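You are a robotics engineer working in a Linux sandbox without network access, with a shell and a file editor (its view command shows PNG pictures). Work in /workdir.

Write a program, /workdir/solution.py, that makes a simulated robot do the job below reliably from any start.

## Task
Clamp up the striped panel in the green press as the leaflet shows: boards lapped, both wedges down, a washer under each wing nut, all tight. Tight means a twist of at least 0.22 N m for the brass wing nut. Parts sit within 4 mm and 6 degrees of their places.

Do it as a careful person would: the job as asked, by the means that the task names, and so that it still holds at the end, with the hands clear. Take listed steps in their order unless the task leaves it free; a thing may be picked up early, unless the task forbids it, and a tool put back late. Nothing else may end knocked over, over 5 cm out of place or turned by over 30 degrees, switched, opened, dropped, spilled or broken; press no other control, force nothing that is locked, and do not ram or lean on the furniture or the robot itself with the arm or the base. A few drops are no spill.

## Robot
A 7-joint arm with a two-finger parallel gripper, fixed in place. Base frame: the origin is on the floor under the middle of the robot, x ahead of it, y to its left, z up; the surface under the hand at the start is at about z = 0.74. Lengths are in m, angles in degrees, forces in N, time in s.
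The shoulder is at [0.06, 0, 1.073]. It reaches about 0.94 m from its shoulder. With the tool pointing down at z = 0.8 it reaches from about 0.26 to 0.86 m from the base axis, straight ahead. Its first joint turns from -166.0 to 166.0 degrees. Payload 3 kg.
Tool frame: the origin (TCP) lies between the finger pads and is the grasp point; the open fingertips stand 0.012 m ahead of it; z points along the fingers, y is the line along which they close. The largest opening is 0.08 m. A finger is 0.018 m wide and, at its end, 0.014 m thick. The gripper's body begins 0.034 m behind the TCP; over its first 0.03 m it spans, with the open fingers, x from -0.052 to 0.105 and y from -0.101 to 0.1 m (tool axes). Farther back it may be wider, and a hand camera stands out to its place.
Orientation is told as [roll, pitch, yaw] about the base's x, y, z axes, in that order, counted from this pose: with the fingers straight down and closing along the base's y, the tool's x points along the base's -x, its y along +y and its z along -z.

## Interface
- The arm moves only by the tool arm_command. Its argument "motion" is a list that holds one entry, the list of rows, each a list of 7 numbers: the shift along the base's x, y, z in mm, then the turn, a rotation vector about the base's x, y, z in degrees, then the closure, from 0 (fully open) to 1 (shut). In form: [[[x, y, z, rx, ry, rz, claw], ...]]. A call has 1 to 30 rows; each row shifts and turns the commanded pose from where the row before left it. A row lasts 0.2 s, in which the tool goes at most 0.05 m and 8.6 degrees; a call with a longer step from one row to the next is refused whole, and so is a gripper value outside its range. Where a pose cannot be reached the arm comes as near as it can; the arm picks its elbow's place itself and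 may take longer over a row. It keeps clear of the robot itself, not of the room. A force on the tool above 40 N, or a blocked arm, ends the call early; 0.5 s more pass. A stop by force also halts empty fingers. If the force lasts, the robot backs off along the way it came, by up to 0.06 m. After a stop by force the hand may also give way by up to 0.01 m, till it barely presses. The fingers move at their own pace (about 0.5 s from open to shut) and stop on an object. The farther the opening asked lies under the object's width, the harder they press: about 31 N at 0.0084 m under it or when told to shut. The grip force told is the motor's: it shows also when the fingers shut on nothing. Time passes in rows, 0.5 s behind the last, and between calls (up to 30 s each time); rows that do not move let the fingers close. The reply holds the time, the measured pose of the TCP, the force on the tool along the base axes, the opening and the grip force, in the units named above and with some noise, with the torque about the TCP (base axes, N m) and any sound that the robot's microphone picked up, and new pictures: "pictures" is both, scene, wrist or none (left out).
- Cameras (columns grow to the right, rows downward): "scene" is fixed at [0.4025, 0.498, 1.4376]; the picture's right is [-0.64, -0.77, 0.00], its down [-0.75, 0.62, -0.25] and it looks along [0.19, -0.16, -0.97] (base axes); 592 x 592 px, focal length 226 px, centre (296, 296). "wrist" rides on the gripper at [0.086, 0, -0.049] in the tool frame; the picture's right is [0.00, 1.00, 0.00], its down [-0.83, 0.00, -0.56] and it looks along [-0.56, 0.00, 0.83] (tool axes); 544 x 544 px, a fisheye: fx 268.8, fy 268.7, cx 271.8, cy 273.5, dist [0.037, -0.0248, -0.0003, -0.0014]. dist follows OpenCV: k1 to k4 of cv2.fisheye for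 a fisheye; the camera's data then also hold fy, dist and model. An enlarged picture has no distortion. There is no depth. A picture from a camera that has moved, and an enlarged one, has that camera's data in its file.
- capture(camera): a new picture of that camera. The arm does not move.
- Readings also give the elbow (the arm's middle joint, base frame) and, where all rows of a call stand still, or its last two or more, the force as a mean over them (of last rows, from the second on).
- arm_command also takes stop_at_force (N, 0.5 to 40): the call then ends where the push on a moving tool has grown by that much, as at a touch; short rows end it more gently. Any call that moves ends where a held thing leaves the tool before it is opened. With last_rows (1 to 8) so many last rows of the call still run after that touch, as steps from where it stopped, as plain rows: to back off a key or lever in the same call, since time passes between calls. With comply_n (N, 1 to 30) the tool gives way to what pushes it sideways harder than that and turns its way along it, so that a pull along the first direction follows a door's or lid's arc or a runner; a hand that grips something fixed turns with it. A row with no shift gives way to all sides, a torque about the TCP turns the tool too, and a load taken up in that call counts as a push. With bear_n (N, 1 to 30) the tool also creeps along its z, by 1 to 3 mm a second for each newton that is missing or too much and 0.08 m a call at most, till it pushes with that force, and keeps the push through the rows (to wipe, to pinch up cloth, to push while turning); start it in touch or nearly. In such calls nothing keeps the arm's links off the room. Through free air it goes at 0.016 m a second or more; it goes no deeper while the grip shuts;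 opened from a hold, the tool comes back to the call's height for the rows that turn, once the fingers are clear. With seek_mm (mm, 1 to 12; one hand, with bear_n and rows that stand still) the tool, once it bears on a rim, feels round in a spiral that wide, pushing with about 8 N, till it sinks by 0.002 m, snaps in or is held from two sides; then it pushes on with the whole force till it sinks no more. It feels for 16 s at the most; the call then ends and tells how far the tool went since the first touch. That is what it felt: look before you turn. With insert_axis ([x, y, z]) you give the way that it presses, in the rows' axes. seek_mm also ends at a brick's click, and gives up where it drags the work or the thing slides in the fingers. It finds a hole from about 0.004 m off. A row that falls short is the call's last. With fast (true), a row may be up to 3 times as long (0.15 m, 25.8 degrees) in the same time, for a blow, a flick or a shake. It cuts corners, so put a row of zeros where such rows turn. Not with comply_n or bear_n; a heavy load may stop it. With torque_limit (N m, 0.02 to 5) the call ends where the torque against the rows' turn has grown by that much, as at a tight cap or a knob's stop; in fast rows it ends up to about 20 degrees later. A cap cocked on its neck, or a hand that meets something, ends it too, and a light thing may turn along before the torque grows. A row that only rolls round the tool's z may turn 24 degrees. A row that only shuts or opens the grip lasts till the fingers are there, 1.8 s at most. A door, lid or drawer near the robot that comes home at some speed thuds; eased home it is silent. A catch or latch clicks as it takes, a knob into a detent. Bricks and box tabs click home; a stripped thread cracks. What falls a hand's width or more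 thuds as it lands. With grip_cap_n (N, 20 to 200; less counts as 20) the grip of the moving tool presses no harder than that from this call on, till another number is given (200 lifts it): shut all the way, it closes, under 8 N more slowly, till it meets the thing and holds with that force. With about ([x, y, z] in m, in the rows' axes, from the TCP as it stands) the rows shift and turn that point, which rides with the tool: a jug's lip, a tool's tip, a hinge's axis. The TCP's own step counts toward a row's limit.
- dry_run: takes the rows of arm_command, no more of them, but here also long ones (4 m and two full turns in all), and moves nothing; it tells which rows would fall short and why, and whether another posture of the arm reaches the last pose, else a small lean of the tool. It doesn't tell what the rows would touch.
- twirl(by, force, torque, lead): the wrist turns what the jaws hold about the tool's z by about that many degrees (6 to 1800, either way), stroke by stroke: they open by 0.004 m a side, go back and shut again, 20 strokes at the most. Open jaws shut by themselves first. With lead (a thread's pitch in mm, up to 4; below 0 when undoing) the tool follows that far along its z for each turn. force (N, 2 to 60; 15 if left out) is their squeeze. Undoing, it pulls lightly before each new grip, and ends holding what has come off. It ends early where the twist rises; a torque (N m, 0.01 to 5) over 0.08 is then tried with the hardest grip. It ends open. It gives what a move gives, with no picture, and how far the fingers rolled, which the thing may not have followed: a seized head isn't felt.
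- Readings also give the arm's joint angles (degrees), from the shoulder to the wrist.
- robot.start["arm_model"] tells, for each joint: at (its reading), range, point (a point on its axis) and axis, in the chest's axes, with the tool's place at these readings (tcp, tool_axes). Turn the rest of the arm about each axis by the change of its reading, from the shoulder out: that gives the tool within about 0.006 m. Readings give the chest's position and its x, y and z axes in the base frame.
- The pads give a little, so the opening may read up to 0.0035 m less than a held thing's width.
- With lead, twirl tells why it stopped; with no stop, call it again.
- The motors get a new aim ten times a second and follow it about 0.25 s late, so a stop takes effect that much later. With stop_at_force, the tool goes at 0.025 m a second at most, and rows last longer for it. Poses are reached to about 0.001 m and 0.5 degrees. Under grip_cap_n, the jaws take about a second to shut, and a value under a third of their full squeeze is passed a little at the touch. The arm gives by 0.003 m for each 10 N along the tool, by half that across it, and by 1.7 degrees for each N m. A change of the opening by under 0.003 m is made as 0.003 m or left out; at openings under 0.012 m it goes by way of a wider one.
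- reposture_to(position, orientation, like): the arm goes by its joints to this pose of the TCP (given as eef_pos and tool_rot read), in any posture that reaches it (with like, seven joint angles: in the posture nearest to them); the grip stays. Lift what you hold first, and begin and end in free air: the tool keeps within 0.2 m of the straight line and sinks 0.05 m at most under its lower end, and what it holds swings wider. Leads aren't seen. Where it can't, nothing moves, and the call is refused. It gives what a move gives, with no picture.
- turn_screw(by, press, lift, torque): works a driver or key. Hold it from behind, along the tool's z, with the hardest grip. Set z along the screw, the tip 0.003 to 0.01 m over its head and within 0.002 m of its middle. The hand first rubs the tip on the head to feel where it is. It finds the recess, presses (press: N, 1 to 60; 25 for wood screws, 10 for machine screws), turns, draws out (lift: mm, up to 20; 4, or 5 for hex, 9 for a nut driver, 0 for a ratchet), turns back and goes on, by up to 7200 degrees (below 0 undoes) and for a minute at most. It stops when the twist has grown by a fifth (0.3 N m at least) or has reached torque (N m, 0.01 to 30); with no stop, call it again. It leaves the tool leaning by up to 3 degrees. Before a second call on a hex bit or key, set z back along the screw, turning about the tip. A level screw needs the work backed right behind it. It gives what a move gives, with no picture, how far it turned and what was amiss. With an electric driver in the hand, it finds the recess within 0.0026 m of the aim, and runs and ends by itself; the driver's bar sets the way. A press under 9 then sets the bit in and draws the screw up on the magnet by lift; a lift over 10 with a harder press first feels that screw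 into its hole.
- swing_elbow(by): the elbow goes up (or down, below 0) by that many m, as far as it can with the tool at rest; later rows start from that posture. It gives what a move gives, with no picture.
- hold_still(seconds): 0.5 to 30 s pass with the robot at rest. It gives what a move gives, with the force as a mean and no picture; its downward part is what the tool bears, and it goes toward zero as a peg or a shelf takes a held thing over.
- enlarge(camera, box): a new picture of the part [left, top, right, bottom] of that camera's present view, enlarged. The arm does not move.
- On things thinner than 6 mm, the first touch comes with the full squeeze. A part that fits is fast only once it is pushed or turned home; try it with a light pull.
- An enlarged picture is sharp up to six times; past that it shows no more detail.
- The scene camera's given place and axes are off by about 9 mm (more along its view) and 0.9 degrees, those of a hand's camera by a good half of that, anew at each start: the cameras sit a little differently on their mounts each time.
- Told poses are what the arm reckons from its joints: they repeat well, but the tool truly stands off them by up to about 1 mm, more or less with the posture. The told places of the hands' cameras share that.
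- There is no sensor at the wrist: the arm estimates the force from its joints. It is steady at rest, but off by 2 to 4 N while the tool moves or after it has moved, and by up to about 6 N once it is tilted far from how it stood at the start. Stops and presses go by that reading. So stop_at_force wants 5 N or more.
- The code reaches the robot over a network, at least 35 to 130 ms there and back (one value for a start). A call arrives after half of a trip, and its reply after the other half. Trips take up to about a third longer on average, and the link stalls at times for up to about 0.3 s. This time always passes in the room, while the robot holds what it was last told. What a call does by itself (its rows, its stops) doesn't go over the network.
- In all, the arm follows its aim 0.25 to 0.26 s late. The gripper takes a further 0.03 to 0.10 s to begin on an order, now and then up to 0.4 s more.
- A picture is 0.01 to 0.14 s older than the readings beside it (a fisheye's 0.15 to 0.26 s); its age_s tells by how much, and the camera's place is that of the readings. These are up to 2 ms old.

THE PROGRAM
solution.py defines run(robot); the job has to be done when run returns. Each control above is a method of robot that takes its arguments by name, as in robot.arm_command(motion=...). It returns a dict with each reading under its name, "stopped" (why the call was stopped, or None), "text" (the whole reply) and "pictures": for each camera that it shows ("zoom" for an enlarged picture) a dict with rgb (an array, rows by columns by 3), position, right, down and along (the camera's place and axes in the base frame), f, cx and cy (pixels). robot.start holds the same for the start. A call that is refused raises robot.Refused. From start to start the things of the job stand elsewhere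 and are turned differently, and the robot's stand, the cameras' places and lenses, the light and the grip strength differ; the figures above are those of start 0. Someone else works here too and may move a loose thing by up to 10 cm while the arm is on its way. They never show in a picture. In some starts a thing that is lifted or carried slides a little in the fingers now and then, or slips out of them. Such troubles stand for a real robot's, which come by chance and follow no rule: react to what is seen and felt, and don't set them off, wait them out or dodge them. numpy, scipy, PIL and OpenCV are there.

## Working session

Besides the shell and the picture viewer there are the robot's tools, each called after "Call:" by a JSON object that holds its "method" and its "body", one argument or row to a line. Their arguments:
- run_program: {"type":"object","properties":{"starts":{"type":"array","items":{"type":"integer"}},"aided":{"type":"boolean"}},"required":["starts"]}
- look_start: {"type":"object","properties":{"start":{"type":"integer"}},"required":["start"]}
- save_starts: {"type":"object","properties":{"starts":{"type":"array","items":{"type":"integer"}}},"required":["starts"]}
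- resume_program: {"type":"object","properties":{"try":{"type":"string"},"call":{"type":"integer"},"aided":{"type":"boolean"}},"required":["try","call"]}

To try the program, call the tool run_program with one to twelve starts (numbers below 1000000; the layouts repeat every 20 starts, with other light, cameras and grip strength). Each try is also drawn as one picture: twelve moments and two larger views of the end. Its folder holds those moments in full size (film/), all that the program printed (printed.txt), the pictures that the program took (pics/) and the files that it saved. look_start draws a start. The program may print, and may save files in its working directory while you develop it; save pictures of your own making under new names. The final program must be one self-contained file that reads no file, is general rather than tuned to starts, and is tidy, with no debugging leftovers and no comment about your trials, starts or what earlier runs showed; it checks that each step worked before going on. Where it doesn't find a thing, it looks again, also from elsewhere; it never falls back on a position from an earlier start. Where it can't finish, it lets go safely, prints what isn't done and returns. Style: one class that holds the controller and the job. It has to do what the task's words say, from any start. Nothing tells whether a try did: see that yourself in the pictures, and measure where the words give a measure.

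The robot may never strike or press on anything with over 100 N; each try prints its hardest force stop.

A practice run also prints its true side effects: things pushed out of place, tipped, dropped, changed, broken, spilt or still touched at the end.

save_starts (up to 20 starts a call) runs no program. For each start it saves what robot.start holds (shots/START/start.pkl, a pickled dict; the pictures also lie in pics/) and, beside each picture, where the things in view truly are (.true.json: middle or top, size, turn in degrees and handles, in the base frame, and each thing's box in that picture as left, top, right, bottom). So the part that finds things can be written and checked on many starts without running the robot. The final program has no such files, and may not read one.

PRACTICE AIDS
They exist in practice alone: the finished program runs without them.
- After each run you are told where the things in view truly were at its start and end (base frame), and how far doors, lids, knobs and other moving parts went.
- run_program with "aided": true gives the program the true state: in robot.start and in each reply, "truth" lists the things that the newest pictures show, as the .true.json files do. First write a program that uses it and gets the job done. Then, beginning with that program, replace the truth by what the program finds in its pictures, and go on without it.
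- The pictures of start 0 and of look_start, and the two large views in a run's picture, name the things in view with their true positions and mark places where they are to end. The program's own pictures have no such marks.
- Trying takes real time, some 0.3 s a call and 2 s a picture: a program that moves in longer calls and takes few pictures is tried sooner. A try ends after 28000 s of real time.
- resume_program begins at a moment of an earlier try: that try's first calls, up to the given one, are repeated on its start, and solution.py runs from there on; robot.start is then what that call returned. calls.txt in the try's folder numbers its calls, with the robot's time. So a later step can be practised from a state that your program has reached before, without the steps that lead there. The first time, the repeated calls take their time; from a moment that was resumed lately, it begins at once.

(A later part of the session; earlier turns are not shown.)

```bash
cd /workdir && cat src/a_geometry.py
```

```text
"""Clamps up the striped panel in the green press, in the order of the leaflet.

Every part is found by fitting its shape to pictures of the wrist camera, is looked at again in
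the fingers, and is checked in its place before the next one is fetched. Lengths are in m unless
they are multiplied by MM; poses are 4 x 4 matrices in the base frame.
"""
from bisect import bisect_left
from contextlib import suppress
from copy import copy
from itertools import count, islice, product
from types import SimpleNamespace

import cv2
import numpy as np
from scipy.optimize import least_squares
from scipy.spatial import ConvexHull
from scipy.spatial.transform import Rotation

MM = 1e-3
UP = np.array([0.0, 0.0, 1.0])
FINGERS_DOWN = np.diag([-1.0, 1.0, -1.0])
BENCH_Z = 0.74
MAT_Z = BENCH_Z + 0.008
WASHER_BAR_Z = MAT_Z + 0.008
BENCH_HALF_LENGTH = 0.62
BENCH_FRONT = -0.21
FULL_OPENING = 0.08
NUT_OVER_WASHER = 7.5 * MM


# ---------------------------------------------------------------- poses

def pose(position=(0, 0, 0), rotation=np.eye(3)):
    result = np.eye(4)
    result[:3, :3], result[:3, 3] = rotation, position
    return result


def turn(axis, degrees):
    return Rotation.from_rotvec(np.asarray(axis, float) * degrees, degrees=True).as_matrix()


def unit(vector):
    return vector / np.maximum(np.linalg.norm(vector, axis=-1, keepdims=True), 1e-12)


def apply(frame, points):
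    return np.asarray(points) @ frame[:3, :3].T + frame[:3, 3]


def inverse(frame):
    return pose(-frame[:3, :3].T @ frame[:3, 3], frame[:3, :3].T)


def shifted(frame, shift):
    return pose(frame[:3, 3] + shift, frame[:3, :3])


def nudged(frame, step):
    """The frame moved by a shift and a rotation vector, both in its own axes."""
    return frame @ pose(step[:3], Rotation.from_rotvec(step[3:]).as_matrix())


def heading(vector):
    return np.degrees(np.arctan2(vector[1], vector[0]))


def wrapped(degrees, period=360):
    return (degrees + period / 2) % period - period / 2


def angle_between(first, second):
    return np.degrees(np.arccos(np.clip(unit(first) @ unit(second), -1, 1)))


def rotation_between(first, second):
    return turn(unit(np.cross(first, second)), angle_between(first, second))


def tool_axes(yaw, pitch=0.0):
    """Fingers down and the camera looking along yaw; pitch above 0 lifts the camera's side."""
    return turn(UP, yaw) @ turn((0, 1, 0), pitch) @ FINGERS_DOWN


# ---------------------------------------------------------------- shapes (corners in mm)

def block(xs, ys, zs, bevel=0.0, along=2):
    """A box; the bevel runs round its section as seen along the given axis."""
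    corners = []
    for signs in np.ndindex(2, 2, 2):
        corner = np.array([span[side] for span, side in zip((xs, ys, zs), signs)], float)
        for axis in {0, 1, 2} - {along}:
            corners.append(corner + np.eye(3)[axis] * bevel * (1 - 2 * signs[axis]))
    return np.unique(corners, axis=0)


def capped_block(xs, ys, height, bevel=0.8):
    """A box that stands on z = 0, with a bevel round its top."""
    inner = [(low + bevel, high - bevel) for low, high in (xs, ys)]
    return np.vstack([block(xs, ys, (0, height - bevel)), block(*inner, (height, height))])


def lathe(profile, x=0.0, y=0.0, sides=32):
    angles = np.linspace(0, 2 * np.pi, sides, endpoint=False)
    return np.vstack([np.c_[x + r * np.cos(angles), y + r * np.sin(angles), np.full(sides, z)]
                      for r, z in profile])


def prism(profile, half_width):
    return np.array([(x, y, z) for x, z in profile for y in (-half_width, half_width)], float)


def make_shape(pieces, spacing, creased=(), holes=(), most_per_edge=200):
    """A union of convex pieces, with the edge points that a camera may see of it.

    An edge point is a row: place, direction, the normals of its two faces, whether it also shows as
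    a crease, and the length (mm) it stands for. Holes are (x, y, z, radius, side) circles across z.
    """
    corners = [np.asarray(piece) * MM for piece in pieces]
    hulls = [ConvexHull(piece) for piece in corners]
    planes = [np.unique(hull.equations.round(7), axis=0) for hull in hulls]
    rows = []
    for index, (points, hull) in enumerate(zip(corners, hulls)):
        own = []
        normals = hull.equations[:, :3]
        for face, neighbours in enumerate(hull.neighbors):
            for apex, other in enumerate(neighbours):
                flatness = normals[face] @ normals[other]
                if other < face or flatness > 0.99999:
                    continue
                start, end = points[np.delete(hull.simplices[face], apex)]
                length = np.linalg.norm(end - start) / MM
                number = min(int(length / spacing + 0.7), most_per_edge)
                upright = np.abs(normals[[face, other], 2]).min() < 0.01
                crease = index in creased and flatness < (0.8 if upright else 0.6)
                own += [[*(start + (end - start) * (k + 0.5) / number), *unit(end - start),
                         *normals[face], *normals[other], crease, length / number] for k in range(number)]
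        own = np.array(own)
        for other, faces in enumerate(planes):
            if other != index:
                gaps = np.sort(own[:, :3] @ faces[:, :3].T + faces[:, 3]) / MM
                on_top = (np.abs(own[:, 2]) < 0.1 * MM) & (corners[other][:, 2].max() < 0.1 * MM)
                own = own[(gaps[:, -1] > 0.3) | (on_top & (gaps[:, -2] < -0.5))]
        rows.append(own)
    for x, y, z, radius, side in holes:
        for angle in np.linspace(0, 2 * np.pi, 24, endpoint=False):
            out = np.array([np.cos(angle), np.sin(angle), 0])
            place = (np.array([x, y, z]) + radius * out) * MM
            rows.append([[*place, *np.cross(UP, out), 0, 0, side, 0, 0, side, True, radius * np.pi / 12]])
    every = np.vstack(corners)
    edges = np.vstack(rows)
    return SimpleNamespace(corners=corners, planes=planes, edges=edges, points=every,
                           skin=np.vstack([every, edges[:, :3]]),
                           boxes=[(piece.min(0), piece.max(0)) for piece in corners],
                           radius=np.linalg.norm(every, axis=1).max())


STUDS = np.array([(x, y, 62) for x in (132, -132) for y in (56, -56)]) * MM


def press_shape():
    """Origin in the middle of the base's top, x from the fence to the wedge block."""
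    pieces = [block((-155, 155), (-95, 95), (-20, 0)),
              capped_block((-100.2, 100.2), (81, 93.2), 21.5),
              capped_block((-100.2, 100.2), (-93.2, -81), 21.5),
              capped_block((-115.4, -101.2), (-40.2, 40.2), 25.8),
              capped_block((109.5, 120.2), (-42.2, 42.2), 25.8)]
    pieces += [capped_block((102, 113), ys, 25.8)
               for ys in ((-42.2, -33.5), (-10.5, 10.5), (33.5, 42.2))]
    pieces += [lathe([(4, 0), (4, 60), (3.2, 61.8)], x, y, 24) for x, y, _ in STUDS / MM]
    return make_shape(pieces, 2.5)


def board_shape(overhang, tongue):
    """The overhang is on top toward -x, the tongue below toward +x."""
    def slab(stands_out, cut_back):
        end = 11.8 if cut_back else 18
        profile = [(-18, stands_out), (-18 + stands_out, 0), (-18, 5.8), (-16.9, 6.85),
                   (end - 1.1, 6.85), (end, 5.8), (end, 0)]
        return prism(profile, 79.5)
    return make_shape([slab(overhang, tongue), -slab(tongue, overhang)], 0.6, creased=(0, 1),
                      most_per_edge=24)


def wedge_shape():
    """Stands along z, the narrow end down, and tapers across x."""
    def section(inset):
        half = [(10.15 - inset, -26 + inset), (12.45 - inset, 12), (12.65 - inset, 26 - inset)]
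        return half + [(-x, z) for x, z in half]
    return make_shape([np.vstack([prism(section(0), 9.9), prism(section(1.1), 11)])], 1.5)


def nut_shape():
    """Origin in the middle of the hub, the wings up and along x."""
    wing = np.array([(7, -4.2), (13.6, -2.2), (19.5, 6.5), (20.1, 12.8), (17.5, 16.1), (12, 16.1),
                     (6.9, 5.5)])
    pieces = [lathe([(9.55, -5.5), (9.55, 5.5)]), prism(wing, 2.37), prism(wing * (-1, 1), 2.37)]
    return make_shape(pieces, 1.2, creased=(0,),
                      holes=[(0, 0, 5.5 * side, 4.15, side) for side in (1, -1)])


def finger_shape():
    """The finger on the +y side, its pad's face on y = 0. Its edges are those of its front."""
    shape = make_shape([block((-9, 9), (0, 14.4), (-7.5, 12)),
                        [(x, y, z) for x in (-10, 10) for y, z in ((7, -6), (15, -6), (14, -26), (27, -26))],
                        block((-11, 11), (14, 28), (-36, -24))], 2.0)
    tip = [(8.8, y, 10.05, 0, 1, 0) for y in np.arange(1.5, 13, 0.25)]
    sides = [(8.8, y, z, 0, 0, 1) for y in (9.36, 14.35) for z in np.arange(-3, 7, 0.25)]
    shape.marks = np.pad(np.array(tip + sides) * (MM, MM, MM, 1, 1, 1), ((0, 0), (0, 8)))
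    return shape


SHAPES = {
    "finger": finger_shape(),
    "palm": make_shape([block((-30, 20), (-101, 101), (-70, -34))], 50),
    "body": make_shape([block((-32, 32), (-101, 101), (-130, -34)),
                        block((-54, -20), (-50, 50), (-130, -45)),
                        block((30, 103), (-50, 50), (-130, -52))], 6),
    "flange": make_shape([lathe([(52, -290), (52, -130)], sides=10), block((-35, 35), (-88, 88), (-165, -130))], 12),
    "wrist": make_shape([lathe([(40, -62), (70, -25), (70, 25), (40, 62)], sides=10)], 12),
    "washer bar": make_shape([block((-21, 21), (-4.5, 4.5), (-8, -2))], 3),
    "wall": make_shape([block((0, 300), (-900, 900), (0, 900))], 900),
    "wall lamp": make_shape([block((-700, -555), (-900, -50), (150, 900))], 900),
    "leaflet": make_shape([prism([(0, 7), (3, 5), (153, 263), (150, 265)], 210)], 6),
    "mat": make_shape([block((-125, 125), (-165, 165), (-8, 0))], 6),
    "press": press_shape(),
    "caul": make_shape([block((-144.7, 144.7), (-11, 11), (-8, 8), 0.5, along=0)], 1.0, creased=(0,),
                       holes=[(x, 0, 7.6 * side, 4.7, side) for x in (-132, 132) for side in (1, -1)],
                       most_per_edge=50),
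    "first board": board_shape(overhang=False, tongue=True),
    "lapped board": board_shape(overhang=True, tongue=True),
    "last board": board_shape(overhang=True, tongue=False),
    "wedge": wedge_shape(),
    "washer": make_shape([lathe([(12.1, -2), (12.1, 2)], sides=48)], 1.2, creased=(0,),
                         holes=[(0, 0, 2 * side, 4.35, side) for side in (1, -1)]),
    "nut": nut_shape(),
}

NUMBERS = count()


def thing(kind, frame, **more):
    return SimpleNamespace(number=next(NUMBERS), kind=kind, shape=SHAPES[kind], pose=frame, **more)


def gap_between(first, second, most=0.02):
    """About how far two parts are apart, up to a most; below 0 where they overlap."""
    if np.linalg.norm(first.pose[:3, 3] - second.pose[:3, 3]) > first.shape.radius + second.shape.radius + most:
        return most
    for one, other in ((first, second), (second, first)):
        points = apply(inverse(other.pose) @ one.pose, one.shape.skin)
        least, greatest = points.min(0), points.max(0)
        for faces, (low, high) in zip(other.shape.planes, other.shape.boxes):
            if (least < high + most).all() and (greatest > low - most).all():
                beyond = np.maximum(low - points, points - high)
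                near = beyond.max(1) < most
                if near.any():
                    outside = np.linalg.norm(np.maximum(beyond[near], 0), axis=1)
                    inside = (points[near] @ faces[:, :3].T + faces[:, 3]).max(1)
                    most = min(most, np.where(outside > 0, np.maximum(inside, outside), inside).min())
                    if most <= 0:
                        return most
    return most


def encloses(part, point):
    local = np.r_[apply(inverse(part.pose), point), 1]
    return any((faces @ local < MM).all() for faces in part.shape.planes)


def distance(first, second):
    """How far the middles of two things are apart, seen from above."""
    return np.linalg.norm((first.pose - second.pose)[:2, 3])


def long_axis(part):
    return part.pose[:3, np.ptp(part.shape.points, axis=0).argmax()]


def lengthwise(part):
    """A frame in a part's middle with a level y. Its x runs along the part, and is level too unless that is long."""
    axis = long_axis(part)
    pitch = angle_between(axis, UP) - 90 if part.shape.radius > 0.05 else 0
    return pose(part.pose[:3, 3], turn(UP, heading(axis)) @ turn((0, 1, 0), pitch))


def lowest(part):
    return apply(part.pose, part.shape.points)[:, 2].min()


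def height_under(positions, parts):
    """The height of the highest surface of the bench or of these parts at a position, or at each of many."""
    height = np.full(np.shape(positions)[:-1], BENCH_Z)
    for part in parts:
        start = apply(inverse(part.pose), np.multiply(positions, (1, 1, 0)))
        for faces in part.shape.planes:
            rise, room = faces[:, :3] @ part.pose[2, :3], -faces[:, 3] - start @ faces[:, :3].T
            top = (room[..., rise > 0.01] / rise[rise > 0.01]).min(-1)
            height = np.where((rise * top[..., None] < room + 0.1 * MM).all(-1), np.maximum(height, top), height)
    return height[()]


# ---------------------------------------------------------------- the arm

def arm_frames(model, joints):
    """The joints' points and axes, and the tool's pose, in the chest's axes."""
    frame, points, axes = np.eye(4), [], []
    for point, axis, change in zip(model["point"], model["axis"], joints - model["at"]):
        points.append(apply(frame, point))
        axes.append(frame[:3, :3] @ axis)
        rotation = cv2.Rodrigues(axis * np.radians(change))[0]
        frame = frame @ pose(point - rotation @ point, rotation)
    return np.array(points), np.array(axes), frame @ model["tool"]


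def solve_joints(model, target):
    """The elbow-up joint angles that give a tool pose in the chest's axes, or None."""
    low, high = model["range"].T
    azimuth = heading(target[:3, 3] - model["point"][0])
    upright = rotation_between(target[:3, 2], -UP) @ target[:3, :3]
    roll = wrapped(azimuth - heading(-upright[:, 0]) - (low[6] + high[6]) / 2) + (low[6] + high[6]) / 2
    joints = np.array([azimuth, 15, 0, 115, 0, 50, roll], float)
    ease = np.array([1, 1, 0.15, 1, 1, 1, 1])
    for _ in range(40):
        points, axes, tool = arm_frames(model, joints)
        spin = cv2.Rodrigues(target[:3, :3] @ tool[:3, :3].T)[0].ravel()
        error = np.r_[target[:3, 3] - tool[:3, 3], 0.3 * spin]
        if np.linalg.norm(error) < 0.3 * MM:
            return joints
        jacobian = np.c_[np.cross(axes, tool[:3, 3] - points), 0.3 * axes].T * ease
        step = np.degrees(ease * (jacobian.T @ np.linalg.solve(
            jacobian @ jacobian.T + 1e-4 * np.eye(6), error)))
        joints = np.clip(joints + step * min(1, 25 / np.abs(step).max()), low + 2, high - 2)
    return None
```

```bash
cd /workdir && cat src/b_vision.py src/c_motion.py
```

```text
# ---------------------------------------------------------------- pictures

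COLOUR_AXES = np.array([[0.233, 1.5, -1.25], [0.233, 0, 2.5], [0.233, -1.5, -1.25]], np.float32)


def camera_pose(picture):
    axes = np.array([picture["right"], picture["down"], picture["along"]]).T
    return pose(picture["position"], Rotation.from_matrix(axes).as_matrix())


def picture_pixels(picture, local):
    """Where points given in a camera's own axes show in its picture, fisheye or not."""
    off_axis = np.maximum(np.linalg.norm(local[..., :2], axis=-1, keepdims=True), 1e-9)
    angle = np.arctan2(off_axis, local[..., 2:])
    if "dist" in picture:
        radius = angle * np.polyval([*picture["dist"][::-1], 1], angle ** 2)
    else:
        radius = np.tan(np.minimum(angle, 1.5))
    return local[..., :2] / off_axis * radius * picture["f"] + (picture["cx"], picture["cy"])


def make_view(picture, tool, mount, opening):
    """An enlarged picture of the wrist camera, with the hand's state when it was taken.

    The layers of other pictures may be added to it; then only edges that show in all of them count.
    """
    soft = np.sqrt(cv2.GaussianBlur(picture["rgb"].astype(np.float32), (0, 0), 0.7) + 4)
    return SimpleNamespace(rgb=picture["rgb"], layers=[soft @ COLOUR_AXES], f=picture["f"],
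                           centre=np.array([picture["cx"], picture["cy"]]) - 0.5,
                           foreground=np.zeros(soft.shape[:2], np.float32), novel=np.ones(soft.shape[:2], np.uint8),
                           tool=tool, camera=tool @ mount, opening=opening)


def pixels(view, local):
    return local[..., :2] / np.maximum(local[..., 2:], MM) * view.f + view.centre


def project(view, points):
    return pixels(view, apply(inverse(view.camera), points))


def sample(image, where, outside=None):
    where = where.astype(np.float32)
    border = cv2.BORDER_REPLICATE if outside is None else cv2.BORDER_CONSTANT
    return cv2.remap(image, where[..., 0], where[..., 1], cv2.INTER_LINEAR, borderMode=border,
                     borderValue=(outside or 0,) * 4)


def hand_parts(tool, opening, behind="palm"):
    """The fingers, and behind them the palm as the camera sees it or the hand's whole body."""
    fingers = [thing("finger", tool @ pose((0, side * opening / 2, 0), np.diag([1, side, 1])))
               for side in (1, -1)]
    return fingers + [thing(behind, tool)]


def hidden(points, eye, part, margin):
    """Which points lie behind a part, grown by the margin, as seen from the eye."""
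    back = inverse(part.pose)
    points, eye = apply(back, points), apply(back, eye)
    result = np.zeros(len(points), bool)
    for faces in part.shape.planes:
        start = points @ faces[:, :3].T + faces[:, 3] - margin
        end = faces[:, :3] @ eye + faces[:, 3] - margin
        crossing = start / np.where(start == end, 1e-12, start - end)
        enters = np.where(end < start, crossing, 0).max(1)
        leaves = np.where(end >= start, crossing, 1).min(1)
        result |= np.maximum(enters, 0) < np.minimum(leaves, 1)
    return result


def in_picture(part, edges, view):
    where = project(view, apply(part.pose, edges[:, :3]))
    return edges[((where > 6) & (where < len(view.rgb) - 7)).all(1)]


def outline_edges(part, view):
    """The rows of a part's edges that are outlines or creases from where the camera is."""
    edges = part.shape.edges
    to_eye = apply(inverse(part.pose), view.camera[:3, 3]) - edges[:, :3]
    first, second = ((edges[:, k:k + 3] * to_eye).sum(1) > 0 for k in (6, 9))
    return edges[(first != second) | (first & (edges[:, 12] > 0))]


def visible_edges(part, view, others=()):
    """The outlines and creases that neither the part itself, the hand nor the others hide."""
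    edges = in_picture(part, outline_edges(part, view), view)
    for other in [part, *hand_parts(view.tool, view.opening), *others]:
        margin = -0.5 * MM if other is part else 0.3 * MM
        edges = edges[~hidden(apply(part.pose, edges[:, :3]), view.camera[:3, 3], other, margin)]
    return edges


def silhouette(view, parts):
    mask = np.zeros(view.rgb.shape[:2], np.uint8)
    for part in parts:
        for corners in part.shape.corners:
            where = np.clip(project(view, apply(part.pose, corners)), -9000, 9000)
            cv2.fillConvexPoly(mask, cv2.convexHull(where.round().astype(np.int32)), 1)
    return mask


def find_edges(view, where, normals, reach):
    """For each pixel, the offset along its normal to the likeliest edge, and that edge's strength."""
    offsets = np.linspace(-reach - 1, reach + 1, int(4 * min(reach, 8)) + 5)
    lines = where[:, None] + normals[:, None] * offsets[:, None]
    across = normals[:, None, ::-1] * (1.5, -1.5)
    profiles = np.array([sum(sample(layer, lines + k * across) for k in (-1, 0, 1)) / 3 for layer in view.layers])
    slope = np.linalg.norm(profiles[:, :, 2:] - profiles[:, :, :-2], axis=3).min(0)
    left, middle, right, offsets = slope[:, :-2], slope[:, 1:-1], slope[:, 2:], offsets[2:-2]
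    merit = np.where((middle >= left) & (middle >= right), middle, 0)
    merit = np.sqrt(merit) * np.exp(-0.6 * (offsets / reach) ** 2)
    best = np.arange(len(where)), merit.argmax(1)
    bend = np.minimum(left[best] - 2 * middle[best] + right[best], -1e-6)
    fine = np.clip((left[best] - right[best]) / bend / 2, -1, 1) * (offsets[1] - offsets[0])
    return offsets[best[1]] + fine, np.where(merit[best] > 0, middle[best], 0)


def edge_equations(part, view, edges, reach):
    """For a part's edge points: pixel offsets and lengths, how clear they are, and their slopes
    by the part's pose and by the camera's."""
    relative = inverse(view.camera) @ part.pose
    local = apply(relative, edges[:, :3])
    where = pixels(view, local)
    along = pixels(view, apply(relative, edges[:, :3] + edges[:, 3:6] * MM)) - where
    normals = unit(along)[:, ::-1] * (-1, 1)
    offsets, strength = find_edges(view, where, normals, reach)
    slope = np.c_[normals, -(normals * local[:, :2]).sum(1) / local[:, 2]] * view.f / local[:, 2:]
    own = slope @ relative[:3, :3]
    return (offsets, np.linalg.norm(along, axis=1) * edges[:, 13], np.clip(strength / 0.6 - 0.3, 0, 1),
            np.c_[own, np.cross(edges[:, :3], own)], -np.c_[slope, np.cross(local, slope)])


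def spread(millimetres, degrees):
    return np.r_[np.broadcast_to(millimetres, 3) * MM, np.radians(np.broadcast_to(degrees, 3))]


ARM_PLAY = spread(0.35, 0.1)
EXACT = np.full(6, 1e-7)


def fit(part, views, others=(), reach=6, doubt=spread(10, 20), play=ARM_PLAY, mount_doubt=EXACT,
        with_fingers=False, axes=np.eye(3)):
    """Moves a part's pose till its edges lie on those of the views.

    The edges are sought within reach (mm) at first. Doubt is how far the pose may be off in the
    given axes, play how far each view's pose and mount_doubt how far the camera's mount. Sets
    part.support, the share of its edges that were found. Returns the mount's correction.
    """
    limits = np.r_[doubt, mount_doubt, np.tile(play, len(views))]
    state, part.support = np.zeros(len(limits)), 0.0
    for share in (1, 0.7, 0.45, 0.25, 0.12, 0, 0):
        equations, found = [], []
        to_own = np.kron(np.eye(2), part.pose[:3, :3].T @ axes)
        for index, told in enumerate(views):
            own = slice(12 + 6 * index, 18 + 6 * index)
            for target in [part, *hand_parts(told.tool, told.opening)[:2 * with_fingers]]:
                depth = max(np.linalg.norm(told.camera[:3, 3] - target.pose[:3, 3]), 0.08)
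                width = np.clip(share * reach * MM * told.f / depth, 2, 40)
                view = copy(told)
                view.camera = nudged(told.camera, state[6:12] + state[own] * (target is part))
                edges = (visible_edges(part, view, others) if target is part
                         else in_picture(target, target.shape.marks, view))
                if len(edges) == 0:
                    continue
                offsets, lengths, weights, by_part, by_camera = edge_equations(target, view, edges, width)
                rows = np.zeros((len(edges), len(state)))
                rows[:, 6:12] = by_camera
                if target is part:
                    rows[:, :6], rows[:, own] = by_part @ to_own, by_camera
                    near = np.exp(-(offsets / max(1, 0.3 * MM * view.f / depth)) ** 2)
                    novel = sample(view.novel, project(view, apply(part.pose, edges[:, :3]))[None])[0]
                    found.append((weights * near * novel, lengths * np.maximum(novel, 0.25)))
                equations.append((rows, offsets, weights, np.full(len(edges), max(0.5, width / 4))))
        if not found:
            return np.zeros(6)
        rows, offsets, weights, widths = map(np.concatenate, zip(*equations))
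        step = np.zeros(len(state))
        for _ in range(4):
            weighted = rows.T * weights / (widths ** 2 + (offsets - rows @ step) ** 2) / 10
            step = np.linalg.solve(weighted @ rows + np.diag(limits ** -2.0),
                                   weighted @ offsets - state / limits ** 2)
        state += step
        part.pose = nudged(part.pose, to_own @ step[:6])
    hits, lengths = map(np.concatenate, zip(*found))
    part.support = np.average(hits, weights=lengths ** 0.7 + 1e-9)
    return state[6:12]


def edge_field(view, blur):
    """Per pixel, the doubled direction of its edge, and the outward slope of the foreground."""
    slopes = np.array([[cv2.Sobel(layer, -1, *order) / 8 for order in ((1, 0), (0, 1))] for layer in view.layers])
    (across, down), powers = slopes[0], (slopes ** 2).sum((1, 4)) + 1e-6
    scale = view.novel * powers.min(0) / (powers.min(0) + 0.1) / powers[0] / 3
    channels = [(across ** 2 - down ** 2).sum(2) * scale, 2 * (across * down).sum(2) * scale]
    channels += [-cv2.Sobel(view.foreground, -1, *order) / 8 for order in ((1, 0), (0, 1))]
    return cv2.GaussianBlur(np.dstack(channels), (0, 0), blur)


def ignore_edges(view, known):
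    """Leaves the hand, the leaflet's print and the edges of known parts out of the searches in a view."""
    covered = silhouette(view, hand_parts(view.tool, view.opening) + [part for part in known if part.kind == "leaflet"])
    view.novel = 1 - cv2.dilate(covered, np.ones((7, 7), np.uint8))
    for part in known:
        edges = in_picture(part, part.shape.edges, view)
        for other in known:
            edges = edges[~hidden(apply(part.pose, edges[:, :3]), view.camera[:3, 3], other, -1.5 * MM)]
        ends = edges[:, None, :3] + (edges[:, 3:6] * edges[:, 13:] * MM)[:, None] * [[-0.5], [0.5]]
        cv2.polylines(view.novel, project(view, apply(part.pose, ends)).round().astype(np.int32), False, 0, 5)


def search(guesses, views, shifts, step, others=None):
    """Shifts each guess to where its outline best meets the views' edges; best guesses first.

    The shifts lie about step (mm) apart. What hides the edges is only heeded if others is given.
    """
    scales = [view.f / np.linalg.norm(view.camera[:3, 3] - guesses[0].pose[:3, 3]) for view in views]
    fields = [edge_field(view, max(1.0, 0.6 * step * MM * scale)) for view, scale in zip(views, scales)]
    for guess in guesses:
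        scores = np.zeros(len(shifts))
        for view, field in zip(views, fields):
            edges = outline_edges(guess, view) if others is None else visible_edges(guess, view, others)
            thinning = 1 + len(edges) // 120
            edges = edges[::thinning]
            if len(edges) == 0:
                continue
            relative = inverse(view.camera) @ guess.pose
            local = apply(relative, edges[:, :3])
            along, outward = (pixels(view, apply(relative, edges[:, :3] + way * MM)) - pixels(view, local)
                              for way in (edges[:, 3:6], edges[:, 6:9] + edges[:, 9:12]))
            nx, ny = (unit(along)[:, ::-1] * (-1, 1)).T
            side = np.sign(nx * outward[:, 0] + ny * outward[:, 1]) * (edges[:, 12] == 0)
            wanted = np.c_[nx * nx - ny * ny, 2 * nx * ny, nx * side, ny * side]
            wanted *= np.linalg.norm(along, axis=1, keepdims=True) * thinning
            where = pixels(view, (shifts @ view.camera[:3, :3])[:, None].astype(np.float32)
                           + local.astype(np.float32))
            scores += sample(field, where, 0).reshape(len(shifts), -1) @ wanted.ravel()
        guess.pose, guess.score = shifted(guess.pose, shifts[scores.argmax()]), scores.max()
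    return sorted(guesses, key=lambda guess: -guess.score)


def lattice(reaches, step):
    """Shifts on a grid of step mm, out to the reaches (mm) along x, y and z."""
    ticks = [np.arange(-(reach // step), reach // step + 1) * step for reach in reaches]
    return np.stack(np.meshgrid(*ticks), -1).reshape(-1, 3) * MM


# ---------------------------------------------------------------- paths

CRUISE_Z = BENCH_Z + 0.11
LANE = (-0.36, -0.07, 0), (0.36, -0.03, 1)
APPROACH = 0.045
MOST_LEAN = 60
RELEASE_SLACK = 3 * MM
HAND_MARGIN = 2.2 * MM
SIDESTEP = np.array([5, 3, 8]) * MM
FEELERS = np.array([(0, 0), (0, 0), (1.1, 0), (-1.1, 0), (0, 1), (0, -1)]) * MM
STILL = np.zeros(6)


class Mishap(Exception):
    """A step did not go as planned."""


class OutOfReach(Mishap):
    """The arm cannot come to a pose."""


class Impasse(Mishap):
    """A part is not found, or cannot be taken."""


def lean_of(tool):
    return angle_between(tool[:3, 2], -UP)


def lean_and_yaw(frame):
    """A tool pose as a lean from the vertical, then a yaw that the wrist reaches without wrapping."""
    lean = rotation_between(-UP, frame[:3, 2])
    middle = heading(frame[:3, 3]) + 45
    yaw = middle + wrapped(heading(-lean.T @ frame[:3, 0]) - middle)
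    return turn(UP, -yaw) @ Rotation.from_matrix(lean).as_rotvec(degrees=True), yaw


def poses_between(start, end, stride):
    """The poses of a straight move, a row apart. A last row of 3 mm lands the arm within about 0.2 mm."""
    (lean, yaw), (end_lean, end_yaw) = lean_and_yaw(start), lean_and_yaw(end)
    shift = end[:3, 3] - start[:3, 3]
    length = np.linalg.norm(shift) / MM
    angle = abs(end_yaw - yaw) + np.linalg.norm(end_lean - lean)
    if length < 0.05 and angle < 0.05:
        return [start]
    tail = 3 / length if length > 6 and stride > 3 else 0
    rows = int(np.ceil(max(length * (1 - tail) / stride, angle / 8)))
    shares = np.unique([*np.linspace(0, 1 - tail, rows + 1), 1])
    axes = [turn(UP, yaw + (end_yaw - yaw) * share) @ turn(lean + (end_lean - lean) * share, 1) @ FINGERS_DOWN
            for share in np.minimum(shares / (1 - tail), 1)]
    return [pose(start[:3, 3] + shift * share, rotation) for share, rotation in zip(shares, axes)]


def rows_between(start, end, stride):
    way = poses_between(start, end, stride)
    return [np.r_[(after - before)[:3, 3] / MM,
                  Rotation.from_matrix(after[:3, :3] @ before[:3, :3].T).as_rotvec(degrees=True)]
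            for before, after in zip(way, way[1:])]


def roll_rows(degrees, stride=22.5):
    """Rows that turn the hand about the vertical, clockwise if below 0."""
    count = max(1, int(np.ceil(abs(degrees) / stride)))
    return [(0, 0, 0, 0, 0, degrees / count)] * count


def along_tool(tool, length):
    return shifted(tool, tool[:3, 2] * length)


def hand_gap(tool, opening, obstacles, most=6 * MM):
    """How far the hand is from the bench and the obstacles, up to a most."""
    hand = hand_parts(tool, opening, "body")
    most = min(most, *(lowest(part) - BENCH_Z for part in hand))
    for part, obstacle in product(hand, obstacles):
        if most > 0:
            most = gap_between(part, obstacle, most)
    return most


# ---------------------------------------------------------------- grips and places

NUT_GRIP = 10.5 * MM
NUT_FLATS = 22.5


def grips(centre, width, yaws, pitches=(0,), shifts=(0,), backs=(0,), sides=(0,), rolls=(0,), cost=0.0,
          exact=True):
    """Tool poses in a part's axes (mm). Only an exact grip will do to put the part into the press.

    Shifts go along the part, the first being the best; backs and sides move the pads off the centre.
    """
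    return [SimpleNamespace(
        pose=pose((centre + shift * tool_axes(yaw)[:, 0]) * MM, tool_axes(yaw, pitch) @ turn((1, 0, 0), roll))
        @ pose((side * MM, 0, -back * MM)), width=width * MM, exact=exact,
        cost=cost + abs(pitch) / 30 + abs(roll) / 10 + abs(shift - shifts[0]) / 25 + (back + abs(side)) / 3)
        for yaw, pitch, shift, back, side, roll in product(yaws, pitches, shifts, backs, sides, rolls)]


def on_corners(kind, rough_grips):
    """Of some grips, those whose pads meet a part on two corners that about face each other, centred there."""
    for grip in rough_grips:
        points = apply(inverse(grip.pose), SHAPES[kind].skin)
        met, covered = points[points[:, 2] < 12.7 * MM], points[points[:, 2] < 10 * MM]
        _, sides, depths = covered[[covered[:, 1].argmin(), covered[:, 1].argmax()]].T
        if np.ptp(met[:, 1]) < np.ptp(sides) + MM and np.ptp(depths) < 0.5 * np.ptp(sides):
            grip.pose, grip.width = grip.pose @ pose((0, sides.mean(), 0)), np.ptp(sides)
            yield grip


def board_grips(kind, middle, width):
    """A board goes into the press held by its upper half. To move it, it may be held in other ways too."""
    top, yaws, pitches = (middle, 0, 14.2), (90, -90), (0, -15, 15, -30, 30)
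    shifts = (0, -22, 22, -45, 45, -65, 65, -75, 75)
    askew = grips((0, 0, 0), 0, yaws, pitches[:3], shifts, (4, 7, 9, 11),
                  rolls=(-11, 11, -24, 24, -42, 42), exact=False)
    return (grips(top, width, yaws, shifts=(8, -6, 25))
            + grips(top, width, yaws, pitches, shifts, exact=False)
            + grips(top, width, yaws, backs=(1.2,), cost=2, exact=False)
            + grips((0, 0, 6), 36.5, yaws, pitches, shifts, (0, 2, 4), cost=0.5, exact=False)
            + grips((0, 0, 0), 13.7, yaws, shifts=shifts, backs=(7,), rolls=(90, -90), exact=False)
            + list(on_corners(kind, askew)))


GRIPS = {
    "caul": grips((0, 0, 12), 22, (0, 180), shifts=(42, 30, 55, 70), backs=(0, 2))
    + grips((0, 0, 12), 22, (0, 180), [20], shifts=(30, 25, 20, 15, 10), backs=(0, 2), cost=0.5)
    + grips((0, 0, 10), 22, (0, 180), (0, -20, 20, -35, 35), (0, *range(-130, 131, 20)), (0, 3), exact=False)
    + grips((0, 0, 0), 16, (0, 180), shifts=(0, -40, 40, -80, 80), backs=(15,), rolls=(90, -90), exact=False),
    "first board": board_grips("first board", -3.1, 29.8),
    "lapped board": board_grips("lapped board", -3.1, 29.8),
    "last board": board_grips("last board", 0, 36),
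    "wedge": [grip for width, yaws in ((25.2, (90, -90)), (22, (0, 180))) for grip in
              grips((0, 0, 19), width, yaws, (0, -15, 15), backs=(0, 4, 8))
              + grips((0, 0, 12), width, yaws, range(-135, 136, 5), backs=(3, 7, 10), exact=False)]
    + [grip for height, yaw in product((0, -10, 10, -20, 20), range(0, 360, 90)) for grip in
       grips((0, 0, height), 22.6 + height / 9 if yaw % 180 else 22, [yaw], (-115, -90, -65, 65, 90, 115),
             backs=(7, 12, 15), rolls=(0, -15, 15), cost=6 + abs(height) / 10, exact=False)]
    + grips((0, 0, 0), 52, range(0, 360, 15), backs=(5, 10), rolls=(90, -90), exact=False),
    "washer": grips((0, 0, 10.8), 24, range(0, 360, 15))
    + [grip for pitch in (-15, -28, 25, 35, 45) for grip in
       grips((0, 0, 9 * np.sin(np.radians(abs(pitch))) - 1.2), 24, range(0, 360, 15), [pitch],
             [np.copysign(6, pitch)], [12], exact=False)],
    "nut": grips(UP * NUT_GRIP / MM, 19.1, (-NUT_FLATS, 180 - NUT_FLATS), backs=(0, 2))
    + grips(UP * NUT_GRIP / MM, 19.1, (NUT_FLATS, 180 + NUT_FLATS, 0, 180), backs=(0, 2), cost=0.3)
    + grips((0, 0, 4), 19.1, (0, 180), range(-45, 46, 15), backs=(3, 6), cost=1, exact=False)
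    + grips((0, 0, 10), 40.2, (90, -90), range(-165, 166, 3), backs=(6, 9), sides=(0, -6, 6), exact=False)
    + grips((0, 0, 7), 39.5, (90, -90), range(-165, 166, 5), backs=(9,), sides=(0, -6, 6), cost=6, exact=False)
    + grips((0, 0, 10), 39.3, (70, 110, -70, -110), range(-105, 106, 5), backs=(4, 6), sides=(0, -6, 6), cost=3,
            exact=False),
}


def order(kind, x, y, z, turns=(0, 180), most_drop=20, walnut=False):
    """A place in the press (mm), the ways that a part may be turned there and how far it may slide in."""
    return SimpleNamespace(kind=kind, walnut=walnut, most_drop=most_drop * MM,
                           seats=[pose(np.array([x, y, z]) * MM, turn(UP, angle)) for angle in turns])


PANEL = [("first board", True), ("lapped board", False), ("lapped board", True),
         ("lapped board", False), ("lapped board", True), ("last board", False)]
FIRST_BOARD_X, BOARD_PITCH, BOARD_GAP = -83.2, 30, 0.7
WEDGE_DOWN = 64.7
THREAD_PITCH = 1.25 * MM
NUT_COCKED, NUT_STARTED, NUT_GAP = 8 * MM, 6.1 * MM, 0.2 * MM
NUT_SWEEP = 0.05
NUT_TORQUES = (0.5, 0.7)
STROKE_END = -45
# From which tilt and height a part that is let go still comes to rest upright.
RIGHTS_ITSELF = {"caul": (46, 30 * MM), "board": (46, 30 * MM), "wedge": (12, 6 * MM), "washer": (20, 6 * MM),
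                 "nut": (44, 6 * MM)}
UPRIGHT = 0.67
ONLY_MOVED, SHUNNED = 50, 7
MAT_PLACES = (0.33, -0.33)
SEARCH_ROUNDS = [(MAT_PLACES, 0.34), ((0.4, 0, -0.4), 0.28), ((0.5, 0.2, -0.2, -0.5), 0.24)]
MOST_MISHAPS, MOST_IMPASSES = 10, 3


def cheapest_first(pairs):
    return sorted(pairs, key=lambda pair: pair[1])


def ways_to_stand(kind, grip):
    """(attitude, cost) pairs in which a gripped part can be let go over a mat so that it ends upright."""
    most_tilt, most_drop = RIGHTS_ITSELF[family_of(kind)]
    axis, ways = unit(np.cross(grip.pose[:3, 2], -UP)), []
    for tilt in np.arange(0, min(lean_of(grip.pose), most_tilt) + 0.1, 2)[::-1]:
        tool = resting(kind, (0, 0), turn(axis, tilt), most_drop).pose @ grip.pose
        if min(map(lowest, hand_parts(tool, grip.width + 2 * RELEASE_SLACK, "body"))) < HAND_MARGIN:
            break
        ways.append((turn(axis, tilt), tilt / 3))
    return ways[-5:]


def behind(part, way, axes, level):
    """The tool's pose with the shut fingers just over a level, ready to push a part along a way."""
    tips = block((-9, 9), (-14.4, 14.4), (-4, 12)) * MM @ axes.T
    corners = part.shape.points @ part.pose[:3, :3].T
    place = part.pose[:3, 3] + way * ((corners @ way).min() - (tips @ way).max() - 4 * MM)
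    return pose((*place[:2], level + 2 * MM - tips[:, 2].min()), axes)


def sunk_by(part, supports):
    """How far a thin part seems to lie under the surface that it rests on."""
    depth = height_under(part.pose[:3, 3], supports) - lowest(part) if part.kind == "washer" else 0.0
    return depth if 0 < depth < 2 * MM else 0.0


def settled(kind, frame, level):
    """A part as it comes to rest on a level: upright if it nearly is, else on the side that is lowest."""
    tops = [(0, 0.87, -0.5), (0, -0.87, -0.5), -UP] if kind == "nut" else [*np.eye(3), *-np.eye(3)]
    top = UP if frame[2, 2] > UPRIGHT else max(tops, key=frame[2, :3].dot)
    return resting(kind, frame[:3, 3], rotation_between(frame[:3, :3] @ top, UP) @ frame[:3, :3], level)


def sits_at(part, goal):
    """Whether a part is upright, in line and close to a goal; wedges and nuts may be higher or lower."""
    off = inverse(goal) @ part.pose
    below, above = {"wedge": (6, 15), "nut": (10, 1.2)}.get(part.kind, (2.5, 2.5))
    in_line = part.kind in ("washer", "nut") or abs(wrapped(heading(off[:3, 0]), 180)) < 5
    return (np.linalg.norm(off[:2, 3]) < 4 * MM and -below < off[2, 3] / MM < above
            and angle_between(off[:3, 2], UP) < 5 and in_line)
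```

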